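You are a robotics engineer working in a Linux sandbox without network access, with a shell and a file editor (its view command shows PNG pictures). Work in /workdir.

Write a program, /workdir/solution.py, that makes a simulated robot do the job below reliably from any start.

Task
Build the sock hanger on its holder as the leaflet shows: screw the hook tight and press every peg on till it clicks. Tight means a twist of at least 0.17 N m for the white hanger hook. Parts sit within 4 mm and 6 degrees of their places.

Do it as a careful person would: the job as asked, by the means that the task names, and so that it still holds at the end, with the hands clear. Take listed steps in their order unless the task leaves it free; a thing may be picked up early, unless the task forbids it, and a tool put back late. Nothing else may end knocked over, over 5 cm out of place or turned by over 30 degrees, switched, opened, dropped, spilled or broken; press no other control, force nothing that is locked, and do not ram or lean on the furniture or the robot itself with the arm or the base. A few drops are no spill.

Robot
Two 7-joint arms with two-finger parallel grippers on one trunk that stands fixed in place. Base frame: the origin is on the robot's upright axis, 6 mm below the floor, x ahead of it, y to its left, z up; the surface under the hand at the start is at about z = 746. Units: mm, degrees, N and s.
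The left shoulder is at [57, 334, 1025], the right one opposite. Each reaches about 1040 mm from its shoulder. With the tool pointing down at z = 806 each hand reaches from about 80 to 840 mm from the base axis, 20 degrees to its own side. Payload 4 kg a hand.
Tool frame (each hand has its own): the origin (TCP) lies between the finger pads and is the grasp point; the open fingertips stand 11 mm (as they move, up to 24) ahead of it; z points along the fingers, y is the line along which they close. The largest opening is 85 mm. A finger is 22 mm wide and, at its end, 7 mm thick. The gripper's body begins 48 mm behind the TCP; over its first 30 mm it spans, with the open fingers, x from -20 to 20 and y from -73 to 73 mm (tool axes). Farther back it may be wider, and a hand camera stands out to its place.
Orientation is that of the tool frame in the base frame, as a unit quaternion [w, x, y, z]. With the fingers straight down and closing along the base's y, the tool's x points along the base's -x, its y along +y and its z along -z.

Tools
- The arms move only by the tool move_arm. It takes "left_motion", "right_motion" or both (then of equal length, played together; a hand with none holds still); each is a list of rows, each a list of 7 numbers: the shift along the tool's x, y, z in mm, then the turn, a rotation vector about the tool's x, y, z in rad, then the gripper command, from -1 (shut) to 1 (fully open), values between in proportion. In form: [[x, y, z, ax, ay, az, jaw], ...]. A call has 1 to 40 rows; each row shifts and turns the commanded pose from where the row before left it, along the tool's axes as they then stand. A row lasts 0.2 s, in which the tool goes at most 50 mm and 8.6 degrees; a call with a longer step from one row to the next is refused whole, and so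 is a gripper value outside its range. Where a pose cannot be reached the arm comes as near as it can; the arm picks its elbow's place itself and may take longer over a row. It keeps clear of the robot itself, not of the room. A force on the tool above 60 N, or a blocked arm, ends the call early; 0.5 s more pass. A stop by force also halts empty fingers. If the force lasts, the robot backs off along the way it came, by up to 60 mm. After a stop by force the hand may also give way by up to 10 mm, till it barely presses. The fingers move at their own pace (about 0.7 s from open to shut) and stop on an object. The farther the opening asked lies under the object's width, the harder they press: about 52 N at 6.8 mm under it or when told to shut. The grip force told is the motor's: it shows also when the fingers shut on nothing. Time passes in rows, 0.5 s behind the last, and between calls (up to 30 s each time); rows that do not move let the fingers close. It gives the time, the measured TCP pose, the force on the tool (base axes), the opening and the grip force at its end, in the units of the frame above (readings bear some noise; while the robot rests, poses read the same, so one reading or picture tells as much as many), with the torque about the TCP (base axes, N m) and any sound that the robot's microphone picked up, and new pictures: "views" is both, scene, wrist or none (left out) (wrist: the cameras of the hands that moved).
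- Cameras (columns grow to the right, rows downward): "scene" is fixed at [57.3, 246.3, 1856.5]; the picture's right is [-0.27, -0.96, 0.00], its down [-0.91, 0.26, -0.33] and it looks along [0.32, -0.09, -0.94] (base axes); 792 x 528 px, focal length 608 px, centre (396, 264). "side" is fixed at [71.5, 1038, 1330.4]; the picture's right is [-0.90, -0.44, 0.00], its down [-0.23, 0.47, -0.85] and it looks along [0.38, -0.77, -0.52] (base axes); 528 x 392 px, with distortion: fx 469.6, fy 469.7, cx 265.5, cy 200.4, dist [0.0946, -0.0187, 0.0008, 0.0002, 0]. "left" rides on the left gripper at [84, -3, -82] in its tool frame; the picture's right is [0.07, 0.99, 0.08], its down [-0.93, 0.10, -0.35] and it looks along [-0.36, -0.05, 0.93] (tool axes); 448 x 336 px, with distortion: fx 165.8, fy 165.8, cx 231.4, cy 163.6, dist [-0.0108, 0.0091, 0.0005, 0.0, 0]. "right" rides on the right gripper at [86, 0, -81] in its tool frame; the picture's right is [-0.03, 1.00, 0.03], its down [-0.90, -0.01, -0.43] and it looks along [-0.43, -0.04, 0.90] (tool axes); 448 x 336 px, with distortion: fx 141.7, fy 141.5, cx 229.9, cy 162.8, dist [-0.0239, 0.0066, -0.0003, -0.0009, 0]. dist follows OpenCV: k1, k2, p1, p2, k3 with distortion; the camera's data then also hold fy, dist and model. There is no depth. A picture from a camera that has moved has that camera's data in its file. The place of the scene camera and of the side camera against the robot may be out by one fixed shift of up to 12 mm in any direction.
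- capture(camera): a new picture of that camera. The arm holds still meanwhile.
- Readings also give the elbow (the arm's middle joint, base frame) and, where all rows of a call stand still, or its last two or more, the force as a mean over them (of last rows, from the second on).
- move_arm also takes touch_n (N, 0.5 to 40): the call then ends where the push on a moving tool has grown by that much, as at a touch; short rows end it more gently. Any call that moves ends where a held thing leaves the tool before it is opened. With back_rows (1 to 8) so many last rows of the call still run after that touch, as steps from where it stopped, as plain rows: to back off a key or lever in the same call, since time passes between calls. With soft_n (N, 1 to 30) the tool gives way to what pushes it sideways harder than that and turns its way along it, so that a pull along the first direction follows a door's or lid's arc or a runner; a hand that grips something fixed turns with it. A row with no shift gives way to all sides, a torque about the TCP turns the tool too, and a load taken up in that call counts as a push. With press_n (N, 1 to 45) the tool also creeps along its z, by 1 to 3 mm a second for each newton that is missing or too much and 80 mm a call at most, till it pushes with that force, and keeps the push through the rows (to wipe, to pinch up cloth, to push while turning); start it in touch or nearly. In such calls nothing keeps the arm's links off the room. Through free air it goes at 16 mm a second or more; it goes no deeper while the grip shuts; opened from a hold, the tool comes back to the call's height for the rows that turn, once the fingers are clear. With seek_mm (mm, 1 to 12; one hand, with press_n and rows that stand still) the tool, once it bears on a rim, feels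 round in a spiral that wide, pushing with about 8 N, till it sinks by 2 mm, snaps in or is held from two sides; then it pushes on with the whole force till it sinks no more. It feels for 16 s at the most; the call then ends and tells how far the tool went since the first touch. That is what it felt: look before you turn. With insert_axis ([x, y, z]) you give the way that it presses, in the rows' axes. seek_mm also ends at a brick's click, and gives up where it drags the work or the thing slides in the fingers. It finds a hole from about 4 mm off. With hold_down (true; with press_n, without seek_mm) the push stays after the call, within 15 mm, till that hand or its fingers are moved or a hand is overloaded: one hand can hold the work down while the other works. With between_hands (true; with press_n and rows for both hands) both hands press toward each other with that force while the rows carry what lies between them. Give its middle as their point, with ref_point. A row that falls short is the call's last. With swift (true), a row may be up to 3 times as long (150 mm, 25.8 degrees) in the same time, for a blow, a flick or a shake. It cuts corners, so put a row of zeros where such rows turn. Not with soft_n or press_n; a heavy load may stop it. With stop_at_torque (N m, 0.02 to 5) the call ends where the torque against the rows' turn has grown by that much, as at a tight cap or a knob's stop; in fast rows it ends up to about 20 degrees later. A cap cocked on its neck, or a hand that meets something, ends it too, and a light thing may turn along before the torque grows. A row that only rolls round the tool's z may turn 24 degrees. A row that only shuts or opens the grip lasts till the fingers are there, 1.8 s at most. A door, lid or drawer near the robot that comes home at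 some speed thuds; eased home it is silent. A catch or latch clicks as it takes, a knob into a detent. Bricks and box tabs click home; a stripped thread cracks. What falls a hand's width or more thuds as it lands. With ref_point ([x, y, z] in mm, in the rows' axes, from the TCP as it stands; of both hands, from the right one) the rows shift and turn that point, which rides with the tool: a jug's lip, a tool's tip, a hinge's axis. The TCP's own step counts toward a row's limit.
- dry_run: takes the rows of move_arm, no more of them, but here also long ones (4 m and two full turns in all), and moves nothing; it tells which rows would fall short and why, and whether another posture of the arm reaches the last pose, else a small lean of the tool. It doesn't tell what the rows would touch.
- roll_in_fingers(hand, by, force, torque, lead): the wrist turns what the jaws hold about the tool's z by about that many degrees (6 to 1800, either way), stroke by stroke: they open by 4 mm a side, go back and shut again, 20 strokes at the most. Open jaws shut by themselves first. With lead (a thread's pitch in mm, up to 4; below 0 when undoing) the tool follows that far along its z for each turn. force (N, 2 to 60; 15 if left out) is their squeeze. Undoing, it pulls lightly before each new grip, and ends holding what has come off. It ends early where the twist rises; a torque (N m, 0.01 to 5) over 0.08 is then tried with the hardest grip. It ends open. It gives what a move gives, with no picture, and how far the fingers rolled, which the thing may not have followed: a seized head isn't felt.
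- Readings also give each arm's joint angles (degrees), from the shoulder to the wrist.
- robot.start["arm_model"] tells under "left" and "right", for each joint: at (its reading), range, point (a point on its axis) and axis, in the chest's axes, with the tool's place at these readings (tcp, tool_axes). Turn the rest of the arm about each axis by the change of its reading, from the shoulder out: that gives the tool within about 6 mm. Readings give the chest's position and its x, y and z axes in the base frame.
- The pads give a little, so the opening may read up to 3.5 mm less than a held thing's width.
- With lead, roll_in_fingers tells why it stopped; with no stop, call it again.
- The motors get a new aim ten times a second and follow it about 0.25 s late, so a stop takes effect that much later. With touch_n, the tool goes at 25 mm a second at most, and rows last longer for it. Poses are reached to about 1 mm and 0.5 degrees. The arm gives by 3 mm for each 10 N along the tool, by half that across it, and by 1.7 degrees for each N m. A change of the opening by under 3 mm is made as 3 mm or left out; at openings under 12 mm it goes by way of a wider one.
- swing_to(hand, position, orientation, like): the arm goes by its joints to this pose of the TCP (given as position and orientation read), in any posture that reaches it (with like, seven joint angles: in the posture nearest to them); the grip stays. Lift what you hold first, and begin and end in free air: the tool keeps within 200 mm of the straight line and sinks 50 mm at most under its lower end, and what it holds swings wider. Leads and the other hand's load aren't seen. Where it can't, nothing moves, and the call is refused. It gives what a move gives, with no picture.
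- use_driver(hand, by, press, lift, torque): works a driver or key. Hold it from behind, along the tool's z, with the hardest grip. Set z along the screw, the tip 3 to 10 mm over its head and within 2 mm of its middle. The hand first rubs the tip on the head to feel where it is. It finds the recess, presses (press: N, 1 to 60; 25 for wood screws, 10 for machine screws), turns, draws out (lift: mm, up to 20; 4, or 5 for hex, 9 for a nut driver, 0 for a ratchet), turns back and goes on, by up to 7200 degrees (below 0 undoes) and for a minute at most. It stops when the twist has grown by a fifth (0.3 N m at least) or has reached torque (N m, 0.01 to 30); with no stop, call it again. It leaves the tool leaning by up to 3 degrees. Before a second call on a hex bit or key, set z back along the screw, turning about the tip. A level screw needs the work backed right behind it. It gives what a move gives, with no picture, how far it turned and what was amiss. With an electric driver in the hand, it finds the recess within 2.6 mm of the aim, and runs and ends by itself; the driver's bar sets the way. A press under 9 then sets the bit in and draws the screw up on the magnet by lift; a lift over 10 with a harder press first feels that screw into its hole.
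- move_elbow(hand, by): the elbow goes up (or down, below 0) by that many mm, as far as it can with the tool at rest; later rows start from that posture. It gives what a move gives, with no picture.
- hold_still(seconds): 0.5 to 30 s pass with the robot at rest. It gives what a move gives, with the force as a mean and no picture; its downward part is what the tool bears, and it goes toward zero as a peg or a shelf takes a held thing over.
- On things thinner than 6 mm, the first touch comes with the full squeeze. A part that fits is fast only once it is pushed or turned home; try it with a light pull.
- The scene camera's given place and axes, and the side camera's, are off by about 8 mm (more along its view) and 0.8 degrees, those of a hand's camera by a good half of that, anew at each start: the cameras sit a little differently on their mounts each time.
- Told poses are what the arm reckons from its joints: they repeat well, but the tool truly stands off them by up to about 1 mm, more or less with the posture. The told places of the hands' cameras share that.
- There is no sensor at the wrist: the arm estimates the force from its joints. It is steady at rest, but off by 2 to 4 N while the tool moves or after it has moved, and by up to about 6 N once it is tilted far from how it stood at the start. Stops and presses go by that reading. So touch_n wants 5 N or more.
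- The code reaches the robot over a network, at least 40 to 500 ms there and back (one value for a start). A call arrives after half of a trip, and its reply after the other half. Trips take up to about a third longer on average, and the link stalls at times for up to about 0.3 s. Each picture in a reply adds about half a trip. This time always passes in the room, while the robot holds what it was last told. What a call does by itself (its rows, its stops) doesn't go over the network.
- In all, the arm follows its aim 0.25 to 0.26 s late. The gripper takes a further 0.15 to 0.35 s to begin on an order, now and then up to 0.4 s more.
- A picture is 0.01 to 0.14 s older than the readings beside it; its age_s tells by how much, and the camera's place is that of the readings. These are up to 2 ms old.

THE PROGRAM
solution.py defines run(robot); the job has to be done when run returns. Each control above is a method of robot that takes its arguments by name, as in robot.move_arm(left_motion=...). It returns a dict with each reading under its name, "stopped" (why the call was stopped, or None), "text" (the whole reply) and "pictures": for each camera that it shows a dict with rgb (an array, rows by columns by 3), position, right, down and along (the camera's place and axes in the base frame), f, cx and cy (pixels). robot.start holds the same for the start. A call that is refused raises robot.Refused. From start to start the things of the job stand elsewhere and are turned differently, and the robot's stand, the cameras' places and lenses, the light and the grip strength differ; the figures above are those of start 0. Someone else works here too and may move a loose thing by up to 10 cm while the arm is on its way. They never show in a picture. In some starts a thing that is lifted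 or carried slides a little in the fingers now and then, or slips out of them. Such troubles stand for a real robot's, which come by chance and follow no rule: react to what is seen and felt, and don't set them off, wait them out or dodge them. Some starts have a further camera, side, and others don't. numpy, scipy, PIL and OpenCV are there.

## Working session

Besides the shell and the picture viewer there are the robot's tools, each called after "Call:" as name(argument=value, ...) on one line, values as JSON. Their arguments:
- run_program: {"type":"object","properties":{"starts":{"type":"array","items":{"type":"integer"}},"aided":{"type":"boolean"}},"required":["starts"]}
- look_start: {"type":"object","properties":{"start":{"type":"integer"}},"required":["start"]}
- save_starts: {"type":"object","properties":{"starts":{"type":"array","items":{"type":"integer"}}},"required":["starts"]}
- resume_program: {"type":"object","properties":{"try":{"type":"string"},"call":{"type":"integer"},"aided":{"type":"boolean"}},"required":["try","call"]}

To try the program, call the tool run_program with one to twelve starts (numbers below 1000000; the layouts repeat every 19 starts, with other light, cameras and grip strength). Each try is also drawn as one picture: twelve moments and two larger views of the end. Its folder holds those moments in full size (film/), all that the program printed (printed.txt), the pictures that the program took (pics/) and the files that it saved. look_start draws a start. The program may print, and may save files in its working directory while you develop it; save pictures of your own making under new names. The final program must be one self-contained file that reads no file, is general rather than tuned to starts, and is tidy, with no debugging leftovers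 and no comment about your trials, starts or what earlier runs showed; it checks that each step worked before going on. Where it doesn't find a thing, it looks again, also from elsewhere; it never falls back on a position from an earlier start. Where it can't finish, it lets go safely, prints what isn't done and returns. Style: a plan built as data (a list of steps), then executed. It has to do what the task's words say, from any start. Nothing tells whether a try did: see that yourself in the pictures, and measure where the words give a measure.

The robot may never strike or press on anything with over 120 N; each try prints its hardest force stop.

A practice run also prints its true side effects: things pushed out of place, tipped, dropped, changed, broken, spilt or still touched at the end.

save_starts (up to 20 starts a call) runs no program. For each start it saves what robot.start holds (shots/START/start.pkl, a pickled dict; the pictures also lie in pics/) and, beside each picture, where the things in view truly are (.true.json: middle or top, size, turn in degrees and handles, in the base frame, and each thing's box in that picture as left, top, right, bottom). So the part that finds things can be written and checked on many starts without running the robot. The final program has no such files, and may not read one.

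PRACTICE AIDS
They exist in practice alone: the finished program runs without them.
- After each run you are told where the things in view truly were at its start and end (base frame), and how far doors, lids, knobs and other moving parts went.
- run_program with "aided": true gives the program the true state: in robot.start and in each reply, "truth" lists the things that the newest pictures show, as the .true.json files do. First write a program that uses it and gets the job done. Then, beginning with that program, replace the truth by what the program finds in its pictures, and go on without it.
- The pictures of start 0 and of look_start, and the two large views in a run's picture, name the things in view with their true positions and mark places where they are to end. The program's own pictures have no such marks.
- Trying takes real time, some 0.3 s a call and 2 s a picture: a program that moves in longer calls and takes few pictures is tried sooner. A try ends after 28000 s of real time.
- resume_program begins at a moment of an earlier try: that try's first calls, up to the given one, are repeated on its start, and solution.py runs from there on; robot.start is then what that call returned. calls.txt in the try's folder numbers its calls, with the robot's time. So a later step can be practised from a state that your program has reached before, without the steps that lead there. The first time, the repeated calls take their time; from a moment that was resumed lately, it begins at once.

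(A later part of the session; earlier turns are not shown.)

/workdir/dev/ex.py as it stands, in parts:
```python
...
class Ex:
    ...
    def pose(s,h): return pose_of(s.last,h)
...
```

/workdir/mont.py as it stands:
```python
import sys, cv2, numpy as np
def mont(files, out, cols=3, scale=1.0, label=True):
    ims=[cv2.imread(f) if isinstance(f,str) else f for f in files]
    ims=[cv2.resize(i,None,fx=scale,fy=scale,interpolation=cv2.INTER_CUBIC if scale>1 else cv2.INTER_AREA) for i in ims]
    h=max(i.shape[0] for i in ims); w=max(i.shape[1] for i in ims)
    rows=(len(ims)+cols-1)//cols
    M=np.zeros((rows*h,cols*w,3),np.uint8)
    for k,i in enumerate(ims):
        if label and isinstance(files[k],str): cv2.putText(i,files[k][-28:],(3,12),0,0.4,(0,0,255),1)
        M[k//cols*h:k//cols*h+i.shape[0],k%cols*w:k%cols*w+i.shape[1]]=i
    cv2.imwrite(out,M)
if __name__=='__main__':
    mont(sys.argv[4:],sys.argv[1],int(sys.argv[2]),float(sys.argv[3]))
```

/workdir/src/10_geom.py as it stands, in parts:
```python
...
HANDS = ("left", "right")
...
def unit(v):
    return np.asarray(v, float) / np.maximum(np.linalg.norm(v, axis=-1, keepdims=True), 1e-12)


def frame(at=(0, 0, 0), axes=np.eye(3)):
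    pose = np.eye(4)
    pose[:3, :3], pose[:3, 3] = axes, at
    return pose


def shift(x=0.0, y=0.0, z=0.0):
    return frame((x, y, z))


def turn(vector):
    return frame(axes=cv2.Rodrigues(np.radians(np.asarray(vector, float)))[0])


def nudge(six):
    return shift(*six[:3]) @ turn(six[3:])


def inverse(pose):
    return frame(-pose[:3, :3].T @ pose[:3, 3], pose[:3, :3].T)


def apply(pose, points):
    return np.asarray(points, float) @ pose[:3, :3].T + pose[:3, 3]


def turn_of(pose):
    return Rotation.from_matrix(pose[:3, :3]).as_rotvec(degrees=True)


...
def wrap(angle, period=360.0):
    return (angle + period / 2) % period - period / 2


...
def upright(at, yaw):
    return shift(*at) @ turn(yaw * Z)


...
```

View /workdir/tmp/a.png

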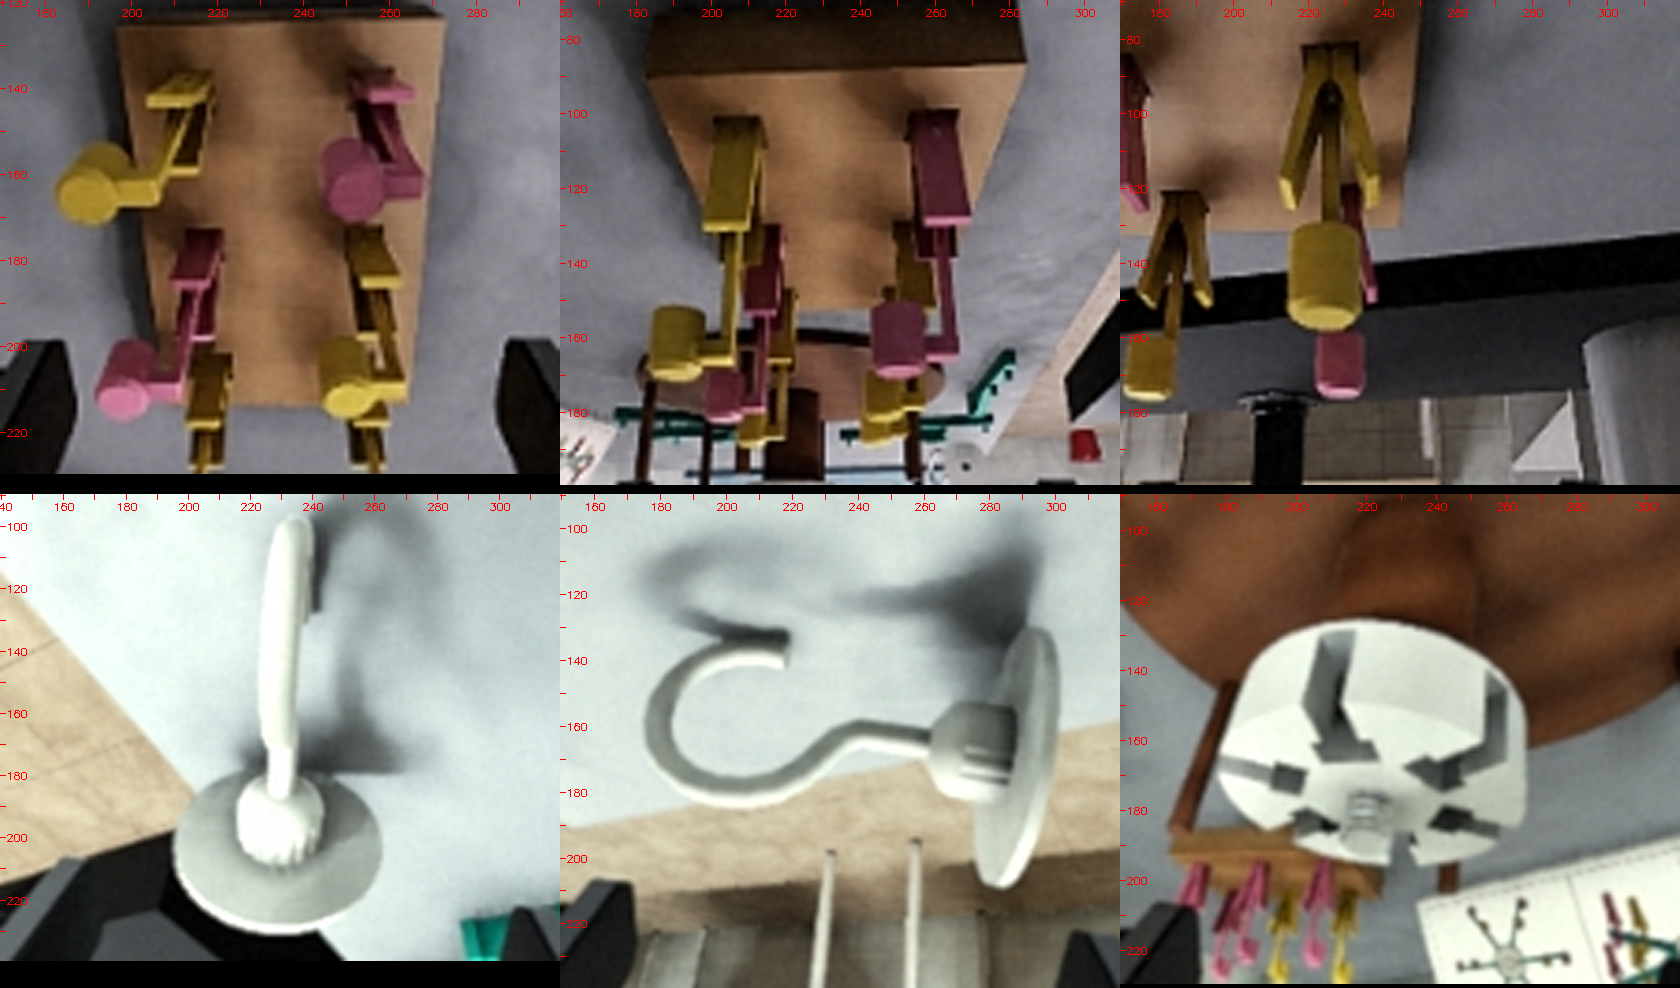

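```bash
cd /workdir; cat > src/30_pic.py <<'E'
# ---------------------------------------------------------------- pictures

def ramp(value, low, high):
    return np.clip((value - low) / (high - low), 0, 1)


def sample(image, uv):
    """The image at pixel places of any array shape."""
    flat = np.asarray(uv, np.float32).reshape(-1, 2)
    grid = np.resize(flat, (len(flat) // 1024 + 1, 1024, 2))
    out = cv2.remap(image, grid[..., 0], grid[..., 1], cv2.INTER_LINEAR, borderMode=cv2.BORDER_REPLICATE)
    return out.reshape((-1,) + image.shape[2:])[:len(flat)].reshape(uv.shape[:-1] + image.shape[2:])


class Shot:
    """One picture with its camera; `fix` corrects the camera's told place."""

    def __init__(self, picture, name, fix, tool=None, gap=None):
        self.name, self.tool, self.gap = name, tool, gap
        left, _, right = np.linalg.svd(np.c_[picture["right"], picture["down"], picture["along"]])
        self.told = frame(picture["position"], left @ right)
        self.pose = self.told @ fix
        self.focal = np.array([picture["f"], picture.get("fy", picture["f"])])
        self.centre = np.array([picture["cx"], picture["cy"]]) - 0.5
        self.dist = np.array(picture.get("dist", np.zeros(5)), float)
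        self.size = np.array(picture["rgb"].shape[1::-1])
        self.rgb = self._balanced(np.asarray(picture["rgb"], np.float32))
        self._paints = {}

    @staticmethod
    def _balanced(rgb):
        pixels = rgb[::3, ::3].reshape(-1, 3)
        pixels = pixels[(pixels.min(1) > 50) & (pixels.max(1) < 250)]
        tints = np.log(pixels) - np.log(pixels).mean(1, keepdims=True)
        cast = np.zeros(3, np.float32)
        for width in (0.22, 0.15, 0.1):
            greys = tints[np.linalg.norm(tints - cast, axis=1) < width]
            cast = np.median(greys, 0) if len(greys) > 100 else cast
        return rgb * np.exp(-cast)

    def paint(self, colour):
        """How well each pixel fits a colour, from 0 to 1."""
        if colour not in self._paints:
            hue, sat, val = cv2.split(cv2.cvtColor(cv2.GaussianBlur(self.rgb, (0, 0), 0.5), cv2.COLOR_RGB2HSV))
            if colour == "white":
                fit = ramp(sat, 0.34, 0.2) * ramp(val, 50, 110)
            elif colour == "black":
                fit = ramp(val, 75, 35)
            else:
                middle, width, least = HUES[colour]
                fit = (ramp(np.abs(wrap(hue - middle)), width + 4, width - 4)
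                       * ramp(sat, least - 0.1, least + 0.1) * ramp(sat * val, 8, 20))
            self._paints[colour] = fit.astype(np.float32)
        return self._paints[colour]

    def pixels(self, local):
        x, y = np.moveaxis(np.clip(local[..., :2] / np.maximum(local[..., 2:], 1.0), -3, 3), -1, 0)
        k1, k2, p1, p2, k3 = self.dist
        r2 = np.minimum(x * x + y * y, (((self.size / 2 + 40) / self.focal) ** 2).sum())
        bulge = 1 + r2 * (k1 + r2 * (k2 + r2 * k3))
        bent = np.stack([x * bulge + 2 * p1 * x * y + p2 * (r2 + 2 * x * x),
                         y * bulge + 2 * p2 * x * y + p1 * (r2 + 2 * y * y)], -1)
        return bent * self.focal + self.centre

    def project(self, points):
        return self.pixels(apply(inverse(self.pose), points))

    def shows(self, uv, margin=2.0):
        return ((uv > margin) & (uv < self.size - 1 - margin)).all(-1)

    def rays(self, uv):
        uv = np.asarray(uv, float)
        local = np.concatenate([(uv - self.centre) / self.focal, np.ones(uv.shape[:-1] + (1,))], -1)
        for _ in range(8):
            local[..., :2] += (uv - self.pixels(local)) / self.focal
        return unit(local @ self.pose[:3, :3].T)

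    def on_level(self, uv, height):
        rays, eye = self.rays(uv), self.pose[:3, 3]
        return eye + rays * (height - eye[2]) / np.minimum(rays[..., 2:], -1e-3)


HUES = {"teal": (178, 32, 0.5), "yellow": (53, 12, 0.55), "pink": (332, 22, 0.3), "wood": (19, 21, 0.32)}


E
cat > src/40_fit.py <<'E'
# ---------------------------------------------------------------- fitting shapes to pictures

FINE = 3


def cover(shot, solids):
    """Mask, FINE times finer than the picture, of what convex solids hide."""
    mask = np.zeros(shot.size[::-1] * FINE, np.uint8)
    for solid in solids:
        local = apply(inverse(shot.pose), solid)
        if local[:, 2].min() > 5:
            corners = cv2.convexHull(np.round(((shot.pixels(local) + 0.5) * FINE - 0.5) * 16).astype(np.int32))
            cv2.fillConvexPoly(mask, corners, 1, shift=4)
    return mask


def covered(mask, uv):
    cells = np.clip(((uv + 0.5) * FINE).astype(int), 0, np.array(mask.shape[::-1]) - 1)
    return mask[cells[..., 1], cells[..., 0]] > 0


def trace(shot, loop, spacing=1.5):
    """Points evenly spaced in the picture along a closed loop, with their outward normals there."""
    loop = np.vstack([loop, loop[:1]])
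    uv = shot.project(loop)
    way = np.r_[0, np.cumsum(np.linalg.norm(np.diff(uv, axis=0), axis=1) + 1e-9)]
    at = np.arange(spacing / 2, way[-1], spacing)
    edge = np.searchsorted(way, at) - 1
    step = loop[edge + 1] - loop[edge]
    points = loop[edge] + step * ((at - way[edge]) / np.diff(way)[edge])[:, None]
    along = unit(shot.project(points + 0.01 * step) - shot.project(points))
    sense = np.sign((uv[:-1, 0] * uv[1:, 1] - uv[1:, 0] * uv[:-1, 1]).sum())
    return points, sense * along[:, ::-1] * [1, -1]


def outline(shot, solids, hidden=None):
    """Points and normals of the visible outline of a union of convex solids."""
    traces = [trace(shot, solid[cv2.convexHull(shot.project(solid).astype(np.float32), returnPoints=False)[:, 0]])
              for solid in solids]
    points, normals = (np.vstack(part) for part in zip(*traces))
    uv, own = shot.project(points), cover(shot, solids)
    keep = ~covered(own, uv + normals) & ~covered(own, uv + 2.5 * normals)
    return in_sight(shot, points[keep], normals[keep], hidden)


def in_sight(shot, points, normals, hidden):
    uv = shot.project(points)
    keep = shot.shows(uv, 4) & (apply(inverse(shot.pose), points)[:, 2] > 20)
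    if hidden is not None:
        for reach in (-2.5, 0, 2.5):
            keep &= ~covered(hidden, uv + reach * normals)
    return points[keep], normals[keep]


class Edges:
    """Where the picture's edges of a colour lie along the normals of outline points."""

    STEP = 0.5

    def __init__(self, shot, points, normals, colour, reach):
        self.shot, self.asked = shot, len(points)
        offsets = np.arange(-reach - 2, reach + 2.01, self.STEP)
        uv = shot.project(points)
        line = uv[:, None] + offsets[:, None] * normals[:, None]
        rgb, paint = sample(shot.rgb, line), sample(shot.paint(colour), line)
        change = np.roll(rgb, 1, 1) - np.roll(rgb, -1, 1)
        light = change.mean(2)
        tint = np.linalg.norm(change - light[..., None], axis=2)
        inside, outside = np.roll(paint, 3, 1), np.roll(paint, -3, 1)
        if colour == "white":
            slope, gate = np.hypot(light, tint), inside * np.where(light > 0, 1.0, 0.5)
        elif colour == "black":
            slope, gate = np.maximum(-light, 0), ramp(np.roll(rgb.max(2), 3, 1), 140, 90)
        else:
            slope, gate = np.hypot(0.35 * light, tint), ramp(inside - outside, 0.1, 0.6)
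        peak = (slope >= np.roll(slope, 1, 1)) & (slope > np.roll(slope, -1, 1)) & (np.abs(offsets) <= reach)
        score = peak * gate * np.sqrt(np.maximum(slope - 3, 0)) * (1 - 0.5 * (offsets / reach) ** 2)
        rows = np.flatnonzero(score.max(1, initial=0) > 0.6)
        best = score[rows].argmax(1)
        around = best[:, None] + np.arange(-2, 3)
        weights = np.maximum(slope[rows[:, None], around] - 0.6 * slope[rows, best][:, None], 0)
        self.offsets = (weights * offsets[around]).sum(1) / weights.sum(1)
        self.points, self.normals = points[rows], normals[rows]
        self.found = uv[rows] + self.offsets[:, None] * self.normals

    def misfit(self, local):
        """Pixels by which the points, given in the camera's frame, stand outside the found edges."""
        return ((self.shot.pixels(local) - self.found) * self.normals).sum(1)

    def matched(self, within=1.0):
        return int((np.abs(self.offsets) < within).sum())


def solve(misfit, start, spreads, width, middle=None):
    """Robust Gauss-Newton steps; `spreads` say how far each value may stray from `middle`."""
    values, spreads = np.array(start, float), np.asarray(spreads, float)
    middle = np.zeros(len(values)) if middle is None else middle
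    errors = misfit(values)
    slopes = np.stack([(misfit(values + step) - errors) * 1e3 for step in np.diag(spreads * 1e-3)], 1)
    strayed, move = (values - middle) / spreads, np.zeros(len(values))
    for scale in (4, 2, 1, 1, 1):
        weighted = slopes.T / (1 + ((errors + slopes @ move) / (scale * width)) ** 2) ** 2
        move = -np.linalg.solve(weighted @ slopes + np.eye(len(values)), weighted @ errors + strayed)
    return values + move * spreads


E
cat > dev/vis.py <<'E'
import sys,pickle,glob,time,json
sys.path[:0]=['/workdir','/workdir/dev']
from mont import mont
for _f in sorted(glob.glob('/workdir/src/*.py')): exec(compile(open(_f).read(),_f,'exec'))
np.set_printoptions(suppress=True,precision=2,linewidth=170)
def pose_of(r,h):
    q=r[h+'_orientation']; return frame(r[h+'_position'],Rotation.from_quat([*q[1:],q[0]]).as_matrix())
def overlay(shot,uvs,size=560,box=None,pad=12):
    allp=np.vstack([u for u in uvs if len(u)]) if box is None else np.array(box,float)
    allp=np.clip(allp,0,shot.size-1)
    lo=allp.min(0)-pad; hi=allp.max(0)+pad; w=(hi-lo).max(); lo=(lo+hi)/2-w/2; s=size/w
    M=np.array([[s,0,-lo[0]*s],[0,s,-lo[1]*s]])
    m=cv2.warpAffine(np.clip(shot.rgb,0,255).astype(np.uint8)[...,::-1],M,(size,size),flags=cv2.INTER_CUBIC)
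    for uv,col in zip(uvs,[(0,0,255),(255,0,0),(0,255,0),(255,0,255)]*9):
        for u in uv: cv2.circle(m,tuple(int(x) for x in np.round((u-lo)*s*4)),4,col,-1,cv2.LINE_AA,2)
    return m
def show(ims,cols=3): mont(ims,'/workdir/tmp/a.png',cols,1.0)
E
cat > tmp/g0.py <<'E'
exec(open('dev/vis.py').read())
L=pickle.load(open('runs/003_start0/log.pkl','rb'))
for c in L[::2]:
    s=Shot(c,c['hand'],np.eye(4)); M=inverse(pose_of(c['read'],c['hand']))@s.told; print(c['hand'],M[:3,3],turn_of(M))
ims=[]
for i in (0,2,15):
    s=Shot(L[i],L[i]['hand'],np.eye(4))
    g=np.arange(-50,50,.2); xx,yy=np.meshgrid(g,-g); P=np.stack([xx+462,yy+160,0*xx+848],-1)
    ims.append(np.clip(sample(s.rgb,s.project(P)),0,255).astype('u1')[...,::-1].copy())
ims+=[L[i]['rgb'][...,::-1] for i in (4,6,19)]
show(ims)
E
python3 tmp/g0.py
```

```text
left [ 83.21  -2.27 -82.4 ] [-13.22 -19.03  84.08]
left [ 83.09  -2.   -82.41] [-13.2  -19.13  83.96]
left [ 83.06  -1.94 -82.45] [-13.21 -18.99  84.03]
left [ 83.23  -1.61 -82.11] [-13.2  -19.12  84.01]
left [ 83.42  -2.23 -82.48] [-13.26 -19.    83.99]
left [ 83.29  -1.65 -82.43] [-13.14 -18.96  84.09]
left [ 83.02  -2.04 -82.42] [-13.28 -18.97  84.05]
left [ 83.12  -1.92 -82.23] [-13.19 -18.98  84.01]
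right [ 86.78  -1.33 -80.22] [-18.63 -21.34  89.71]
right [ 86.9   -1.08 -80.2 ] [-18.5  -21.42  89.71]
right [ 86.77  -0.81 -79.86] [-18.44 -21.45  89.71]
right [ 86.72  -1.31 -80.1 ] [-18.68 -21.53  89.68]
right [ 86.72  -0.93 -80.31] [-18.42 -21.5   89.71]
```

View /workdir/tmp/a.png

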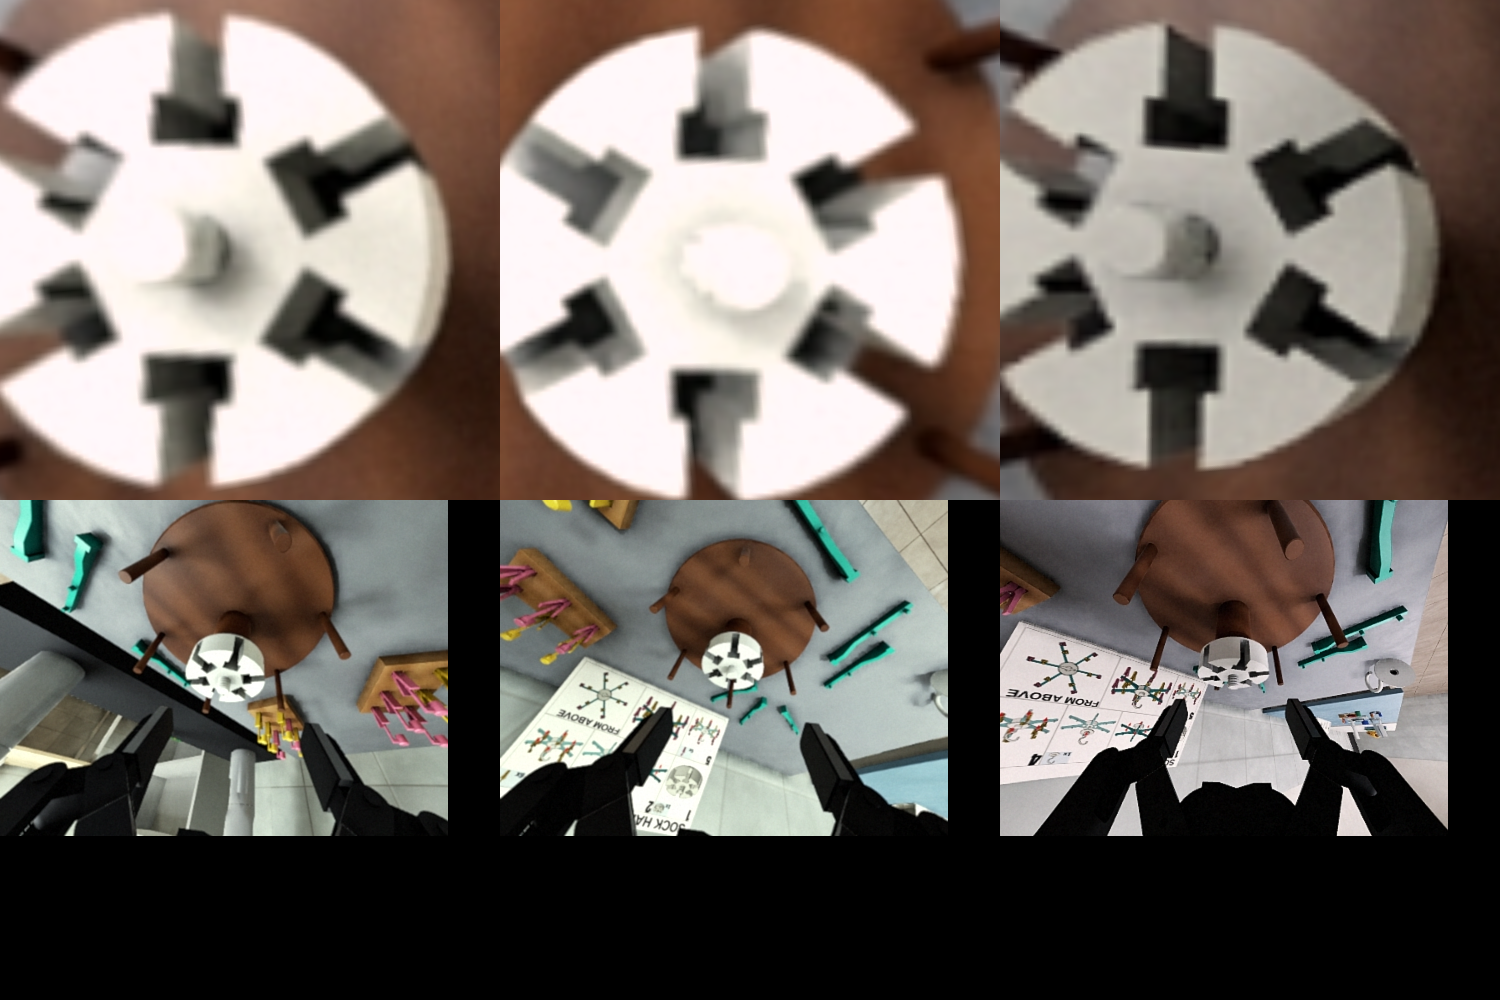

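```bash
cd /workdir; cat > dev/geo.py <<'E'
exec(open('/workdir/dev/vis.py').read())
def box(x0,x1,y0,y1,z0,z1): return np.array(list(itertools.product((x0,x1),(y0,y1),(z0,z1))),float)
def circle(r,z,n=48,x=0,y=0):
    a=np.arange(n)*2*np.pi/n; return np.c_[x+r*np.cos(a),y+r*np.sin(a),np.full(n,z)]
def drum(r,z0,z1,n=24,x=0,y=0): return np.vstack([circle(r,z0,n,x,y),circle(r,z1,n,x,y)])
def fingers(gap,m=3):
    tip=np.sqrt(57.5**2-(gap/2-5.7)**2)-33; g=gap/2; o=[]
    for s in(1,-1):
        o+=[box(-11-m,11+m,g-m,g+8+m,tip-40,tip+m)*[1,s,1], np.vstack([box(-16,16,g,g+20,tip-34,tip-34),box(-22,22,g-3,g+36,tip-55,tip-45)])*[1,s,1],np.vstack([box(-22,22,g-3,g+36,tip-55,tip-45),box(-22,22,0,72,-80,-70)])*[1,s,1]]
    return o+[box(-40,40,-40,40,-75,-60)]
def carry(points,V0):
    "express sampled points as combos of 2 model vertices so they follow shape changes"
    W=np.zeros((len(points),len(V0)))
    near=cKDTree(V0)
    for k,p in enumerate(points):
        d=V0-p; n=np.linalg.norm(d,axis=1)+1e-9; u=d/n[:,None]
        for i in np.argsort(n)[:60]:
            c=u@u[i]; j=np.argmin(c+1e-12*n)
            if c[j]<-1+1e-7: break
        else: i=j=np.argmin(n)
        W[k,i]+=n[j]/(n[i]+n[j]); W[k,j]+=n[i]/(n[i]+n[j])
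    return W
def gfit(P,spread,groups,shots,reaches,width=0.4):
    """P dict of params; groups: list of (colour, fn(P)->list of solids/loops in world, kind, occl fn, shot idx)"""
    keys=list(spread); mid=np.array([P[k] for k in keys],float); sp=[spread[k] for k in keys]
    fix=lambda P,h: nudge([P.get(h+str(i),0) for i in range(6)])
    for reach in reaches:
        obs=[]
        for s in shots: s.pose=s.told@fix(P,s.name)
        for gi,(col,fn,kind,occ,idx) in enumerate(groups):
            S=fn(P); V0=np.vstack(S)
            for i in idx:
                s=shots[i]; hid=cover(s,[apply(s.tool,f) for f in fingers(s.gap,5)]+(occ(P,s) if occ else []))
                if kind=='solid': pts,nr=outline(s,S,hid)
                else: pts,nr=in_sight(s,*kind(s,S,P),hid)
                if len(pts)==0: continue
                e=Edges(s,pts,nr,col,reach); e.W=carry(e.points,V0); e.g=gi; e.i=i; e.col=col; obs.append(e)
        def mis(v):
            Q=dict(P,**dict(zip(keys,v))); V=[np.vstack(g[1](Q)) for g in groups]; o=[]
            for e in obs:
                loc=apply(inverse(shift(*[Q.get(f'd{e.i}{a}',0) for a in 'xyz'])@e.shot.told@fix(Q,e.shot.name)),e.W@V[e.g])
                e.res=e.misfit(loc*[1,1,1-Q.get('f'+e.shot.name,0)])+Q.get('b'+e.col+e.shot.name,0); o.append(e.res)
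            return np.concatenate(o)
        v=solve(mis,[P[k] for k in keys],sp,max(width,reach/4),mid); P.update(zip(keys,v)); r=mis(v)
    for s in shots: s.pose=s.told@fix(P,s.name)
    print('n',len(r),'med',np.median(np.abs(r)).round(3),' '.join(f'{k}={P[k]:.2f}' if k[0]!='f' else f'{k}={P[k]:.4f}' for k in keys))
    return obs
def load(run):
    L=pickle.load(open(run+'/log.pkl','rb'))
    return [Shot(c,c['hand'],np.eye(4),pose_of(c['read'],c['hand']),c['read'][c['hand']+'_finger_gap']) if c['hand'] in HANDS else Shot(c,c['hand'],np.eye(4)) for c in L],L
def draw(obs,idx,**kw):
    return [overlay([e for e in obs if e.i==i][0].shot,[np.vstack([e.found for e in obs if e.i==i]),np.vstack([e.found+e.res[:,None]*e.normals for e in obs if e.i==i])],**kw) for i in idx]
E
cat > tmp/g1.py <<'E'
exec(open('dev/geo.py').read())
shots,L=load('runs/003_start0')
P=dict(x=456,y=159,z=874,yaw=88,R=38.5,w=4.6,W=7.2,r0=17,r1=25,H=25,Rb=138,zb=-115,zt=-128,rp=125,ap=5,zp=-22)
def T(P): return upright([P['x'],P['y'],P['z']],P['yaw'])
def top(P):
    a0=np.arcsin(P['w']/P['R']); a=np.linspace(a0,np.pi/3-a0,9)
    one=np.array([(P['r1'],-P['w']),(P['r1'],-P['W']),(P['r0'],-P['W']),(P['r0'],P['W']),(P['r1'],P['W']),(P['r1'],P['w'])]+list(zip(P['R']*np.cos(a),P['R']*np.sin(a))))
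    one=np.c_[one,np.zeros(len(one))]
    return [np.vstack([apply(T(P)@turn(60*k*Z),one) for k in range(6)])]
def ktop(s,S,P):
    p,n=trace(s,S[0],1.0); l=apply(inverse(T(P)),p); eye=apply(inverse(T(P)),s.pose[:3,3]); r=np.linalg.norm(l[:,:2],axis=1)
    keep=(r<P['R']-.3)|(((eye-l)[:,:2]*l[:,:2]).sum(1)<0); return p[keep],n[keep]
def bot(P): return [apply(T(P),circle(P['R'],-P['H']))]
def wood(P): return [apply(T(P),drum(P['Rb'],P['zt'],P['zb'],96))]+[apply(T(P)@turn(60*k*Z),drum(P['ap'],P['zb'],P['zp'],16,P['rp'])) for k in range(6)]
idx=[i for i,c in enumerate(L) if c['tag']=='hub']
G=[('white',top,ktop,lambda P,s:[apply(T(P),drum(7.5,0,17))],idx),('wood',wood,'solid',lambda P,s:[apply(T(P),drum(40,-26,0))],idx)]
cams={h+str(i):(5 if i<3 else .6) for h in HANDS for i in range(6)}
gfit(P,dict(x=10,y=10,z=10,yaw=5,**cams,Rb=5,rp=5),G,shots,[10,8,6,4])
G.append(('white',bot,lambda s,S,P:trace(s,S[0]),lambda P,s:[apply(T(P),drum(P['R'],-P['H']+8,0))],idx))
sp=dict(x=10,y=10,z=10,yaw=5,R=3,w=2,W=2,r0=3,r1=3,H=3,Rb=5,zb=5,zt=5,rp=5,ap=2,zp=5,**cams,**{'b'+c+h:.3 for c in('white','wood') for h in HANDS})
obs=gfit(P,sp,G,shots,[4,3,2,2,1.5,1.5])
pickle.dump(P,open('tmp/P0.pkl','wb'))
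obs=gfit(P,dict(sp,fleft=.02,fright=.02,**{f'd{i}{a}':.3 for i in idx for a in 'xyz'}),G,shots,[2,1.5,1.5])
show(draw([e for e in obs if e.g!=1],[0,15,19],size=500)+draw(obs,[2,4,19],size=500))
E
time python3 tmp/g1.py
```

```text
Traceback (most recent call last):
  File "/workdir/tmp/g1.py", line 18, in <module>
    gfit(P,dict(x=10,y=10,z=10,yaw=5,**cams,Rb=5,rp=5),G,shots,[10,8,6,4])
    ~~~~^^^^^^^^^^^^^^^^^^^^^^^^^^^^^^^^^^^^^^^^^^^^^^^^^^^^^^^^^^^^^^^^^^
  File "<string>", line 25, in gfit
KeyError: 'left0'

real	0m0.997s
user	0m0.709s
sys	0m0.214s
```

View /workdir/tmp/a.png

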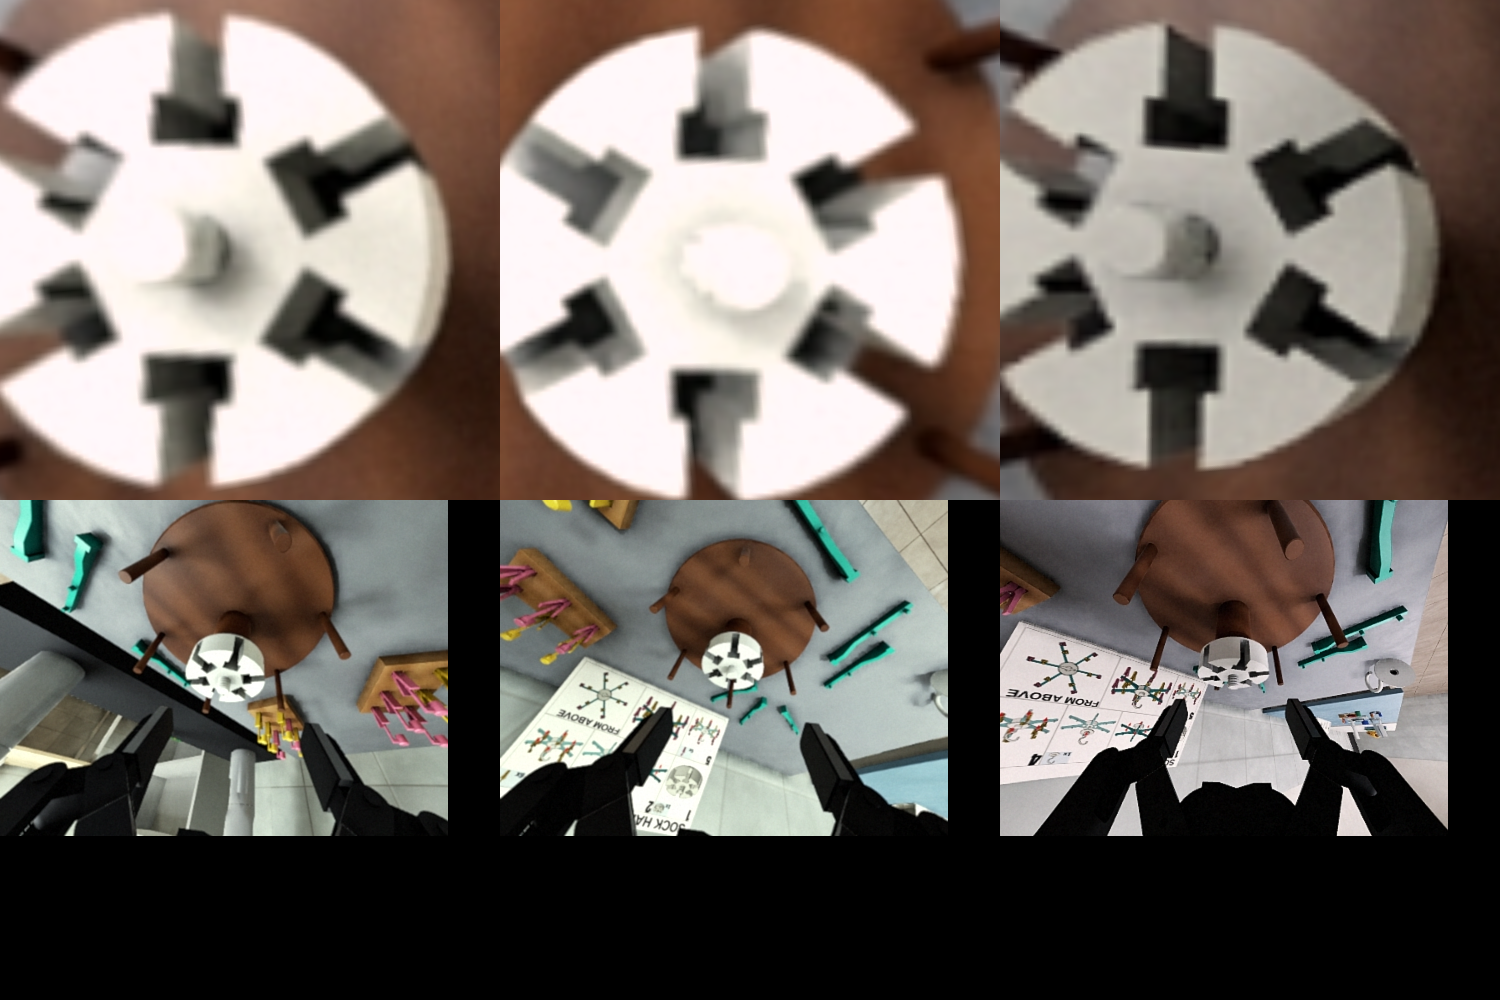

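```bash
cd /workdir; sed -i 's/    keys=list(spread); mid=/    keys=list(spread); [P.setdefault(k,0.) for k in keys]; mid=/' dev/geo.py; time python3 tmp/g1.py
```

```text
n 11803 med 0.362 x=454.70 y=158.99 z=861.28 yaw=88.65 left0=-0.50 left1=6.89 left2=16.73 left3=1.46 left4=0.31 left5=-0.17 right0=0.28 right1=4.51 right2=8.17 right3=1.08 right4=0.10 right5=-0.55 Rb=132.63 rp=114.26
n 12246 med 0.174 x=454.28 y=158.84 z=862.65 yaw=88.50 R=41.02 w=4.62 W=7.71 r0=18.02 r1=26.95 H=25.09 Rb=132.89 zb=-106.62 zt=-118.55 rp=120.12 ap=5.08 zp=-23.20 left0=0.24 left1=4.85 left2=7.26 left3=0.50 left4=0.01 left5=-0.07 right0=0.43 right1=1.34 right2=-1.65 right3=-0.17 right4=0.00 right5=-0.45 bwhiteleft=0.19 bwhiteright=0.02 bwoodleft=-0.28 bwoodright=-0.07
n 12263 med 0.1 x=454.31 y=159.05 z=862.87 yaw=88.34 R=41.06 w=4.69 W=7.77 r0=18.04 r1=27.03 H=25.12 Rb=133.16 zb=-106.77 zt=-111.81 rp=120.33 ap=5.12 zp=-23.33 left0=0.25 left1=5.03 left2=6.92 left3=0.53 left4=-0.02 left5=0.05 right0=1.08 right1=1.70 right2=-1.65 right3=-0.14 right4=-0.15 right5=-0.27 bwhiteleft=0.23 bwhiteright=0.05 bwoodleft=-0.31 bwoodright=-0.08 fleft=-0.0007 fright=-0.0020 d0x=0.16 d0y=0.15 d0z=-0.16 d1x=0.07 d1y=0.38 d1z=-0.01 d2x=0.03 d2y=0.37 d2z=-0.04 d3x=0.05 d3y=0.41 d3z=0.12 d4x=-0.11 d4y=0.25 d4z=-0.05 d5x=-0.10 d5y=0.09 d5z=0.06 d6x=0.23 d6y=0.16 d6z=0.08 d15x=-0.14 d15y=-0.47 d15z=0.07 d16x=-0.07 d16y=-0.38 d16z=-0.17 d17x=-0.19 d17y=-0.29 d17z=-0.05 d18x=0.12 d18y=-0.37 d18z=0.13 d19x=0.20 d19y=-0.18 d19z=-0.21 d20x=-0.25 d20y=-0.13 d20z=0.24
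real	0m8.366s
user	0m9.379s
sys	0m0.392s
```

```bash
cd /workdir; cat > tmp/g2.py <<'E'
exec(open('dev/geo.py').read())
shots,L=load('runs/003_start0')
P0={k:v for k,v in pickle.load(open('tmp/P0.pkl','rb')).items() if k[:-1] in HANDS}
P=dict(P0,x=392-67.4,y=396-3.5,z=746,yaw=3,hl=8,W=7.4,w=4.2,H=22,x1=24,x2=48,h=13,Ln=135,p1=78,p2=128,pr=2.6,ph=21)
def T(P): return upright([P['x'],P['y'],P['z']],P['yaw'])
def arm(P):
    w=P['w']
    S=[box(0,P['hl'],-P['W'],P['W'],0,P['H']),np.vstack([box(P['hl'],P['x1'],-w,w,0,P['H']),box(P['x2']-.01,P['x2'],-w,w,0,P['h'])]),box(P['hl'],P['Ln'],-w,w,0,P['h']),drum(P['pr'],P['h'],P['ph'],12,P['p1']),drum(P['pr'],P['h'],P['ph'],12,P['p2'])]
    return [apply(T(P),s) for s in S]
G=[('teal',arm,'solid',None,[7,8,9,10])]
gfit(P,dict(x=3,y=3,z=3,yaw=2),G,shots,[5,3])
o1=gfit(P,dict(x=3,y=3,z=3,yaw=2,hl=2,W=2,w=2,H=2,x1=5,x2=5,h=2,Ln=3,p1=3,p2=3,pr=1,ph=2,btealleft=.3),G,shots,[3,3,2,2,1.5,1.5])
ims=draw(o1,[7],size=500)
P=dict(P0,x=379+5.3*.98,y=-170-5.3*.19,z=839,yaw=-101,cr=6.7,ch=15,bw=2.6,b0=-5,b1=-1,bl=15,sy=12.5,sw=1.7,sd=1.7,wy=5,wt=-38,wx=10.5,wk=3,kz=-66,kx=5)
def peg(P):
    y=-P['sy']
    S=[drum(P['cr'],-P['ch'],0,24),box(-P['bw'],P['bw'],-P['bl'],0,P['b0'],P['b1']),box(-P['sw'],P['sw'],y-P['sd'],y+P['sd'],-62,P['b0'])]
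    for s in(1,-1):
        S.append(np.vstack([box(P['wx']-P['wk'],P['wx'],y-P['wy'],y+P['wy'],P['wt']-.01,P['wt']),box(1,P['kx'],y-P['wy'],y+P['wy'],P['kz']-.01,P['kz'])])*[s,1,1])
    return [apply(T(P),s) for s in S]
G=[('yellow',peg,'solid',None,[21,22,23,24,25])]
gfit(P,dict(x=3,y=3,z=3,yaw=2),G,shots,[5,3])
o1=gfit(P,dict(x=3,y=3,z=3,yaw=2,cr=1,ch=2,bw=1,b0=2,b1=2,bl=2,sy=2,sw=1,sd=1,wy=1,wt=5,wx=2,wk=1,kx=2,byellowright=.3),G,shots,[3,3,2,2,1.5,1.5])
ims+=draw(o1,[24,25],size=500)
P=dict(P0,x=327-55*.53,y=585-55*.85,z=783,yaw=58,tilt=94,roll=0,R=37,t=3,kr=13,k1=22,k2=27,kq=7,wr=3.6,s1=45,cz=83,cR=24,a0=-125,a1=110)
def hook(P):
    M=upright([P['x'],P['y'],P['z']],P['yaw'])@turn(P['tilt']*Y)@turn(P['roll']*Z)
    a=np.radians(np.linspace(P['a0'],P['a1'],15))
    C=np.vstack([[0,0,P['k2']-1],[0,0,P['s1']],np.c_[P['cR']*np.sin(a),0*a,P['cz']+P['cR']*np.cos(a)]])
    d=unit(np.diff(C,axis=0)); t=unit(np.vstack([d[:1],d[1:]+d[:-1],d[-1:]])); c=circle(P['wr'],0,12)
    rings=[C[i]+c[:,:1]*np.cross(Y,t[i])+c[:,1:2]*Y for i in range(len(C))]
    S=[drum(P['R'],0,P['t'],48),np.vstack([drum(P['kr'],P['t'],P['k1']),circle(P['kq'],P['k2'],24)])]+[np.vstack(r) for r in zip(rings,rings[1:])]
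    return [apply(M,s) for s in S]
G=[('white',hook,'solid',None,[11,12,13,14])]
gfit(P,dict(x=3,y=3,z=3,yaw=2,tilt=2,roll=5),G,shots,[5,3])
o1=gfit(P,dict(x=3,y=3,z=3,yaw=2,tilt=2,roll=5,R=1,t=1,kr=2,k1=3,k2=3,kq=3,wr=1,s1=5,cz=3,cR=3,a0=10,a1=10,bwhiteleft=.2),G,shots,[3,3,3,2,2,1.5,1.5])
ims+=draw(o1,[12,14],size=500)
s=shots[12]; P=dict(P0,a=11,g0=42.65,g1=50,tip=11)
for h,ii in(('left',[7,8,9,10,11,12]),('right',[15,17,21,22,23])):
  P=dict(P0,a=11,g0=42.65,g1=50,tip=11,ox=0,oy=0,rz=0)
  def fin(P,i): return [apply(shots[i].tool@upright([P['ox'],P['oy'],0],P['rz']),box(-P['a'],P['a'],P['g0'],P['g1'],-26,P['tip'])*[1,k,1]) for k in(1,-1)]
  fingers=lambda gap,m: [box(-20,20,-70,70,-50,-22)]
  o1=gfit(P,dict(g0=1,g1=1,tip=2,ox=2,oy=2,rz=1,**{'bblack'+h:.3}),[('black',(lambda P,i=i:fin(P,i)),'solid',None,[i]) for i in ii],shots,[4,3,2,1.5])
  if h=='left': ims+=draw(o1,[12],size=500)
show(ims)
E
time python3 tmp/g2.py
```

```text
n 1035 med 0.403 x=324.66 y=392.58 z=745.53 yaw=3.07
n 1034 med 0.132 x=324.76 y=392.73 z=745.85 yaw=3.04 hl=7.90 W=7.08 w=3.98 H=21.86 x1=23.86 x2=48.85 h=12.47 Ln=134.79 p1=78.32 p2=124.82 pr=2.61 ph=21.13 btealleft=0.01
n 481 med 0.543 x=386.29 y=-170.49 z=838.15 yaw=-101.01
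n 461 med 0.259 x=386.12 y=-170.35 z=836.94 yaw=-100.98 cr=6.46 ch=13.92 bw=2.72 b0=-6.36 b1=-1.72 bl=13.94 sy=12.00 sw=1.88 sd=1.53 wy=5.59 wt=-33.22 wx=10.50 wk=2.89 kx=4.68 byellowright=-0.00
n 1373 med 0.603 x=297.94 y=538.23 z=782.82 yaw=58.64 tilt=94.21 roll=-0.99
n 1386 med 0.217 x=298.06 y=537.93 z=782.44 yaw=58.49 tilt=94.30 roll=-0.06 R=36.76 t=3.14 kr=14.34 k1=19.03 k2=25.14 kq=5.79 wr=4.32 s1=45.67 cz=79.82 cR=26.48 a0=-119.20 a1=101.41 bwhiteleft=0.03
n 380 med 0.215 g0=42.31 g1=50.42 tip=9.74 ox=-1.52 oy=0.24 rz=-0.23 bblackleft=-0.02
n 243 med 0.205 g0=42.20 g1=50.36 tip=9.73 ox=-1.62 oy=-0.28 rz=-0.18 bblackright=-0.01
real	0m2.880s
user	0m2.850s
sys	0m0.188s
```

View /workdir/tmp/a.png

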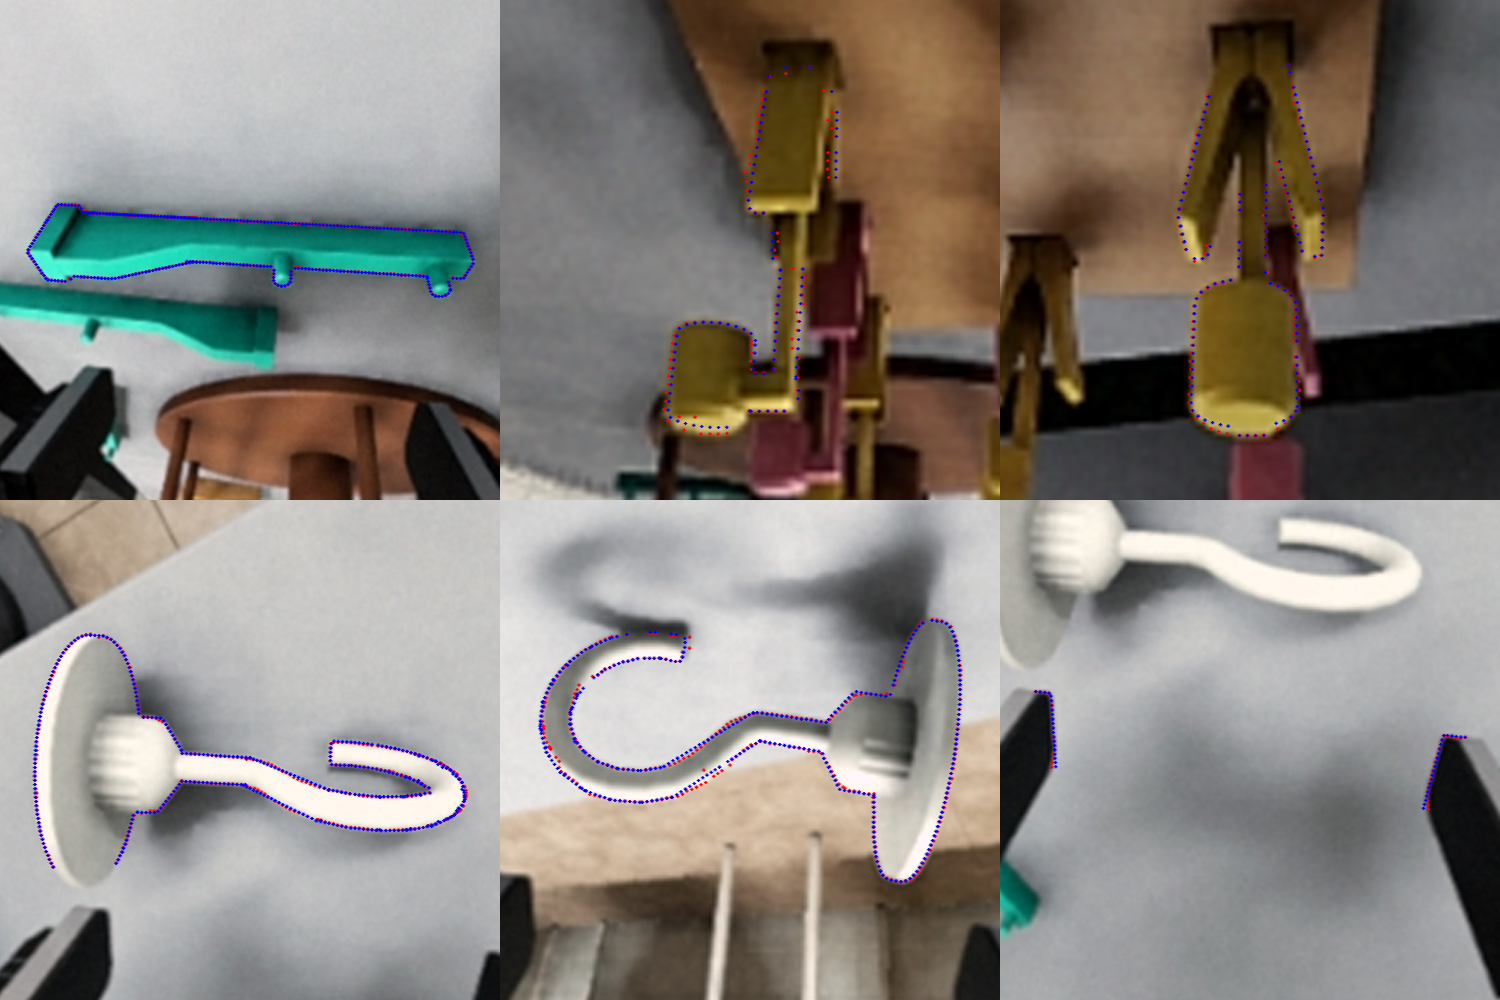

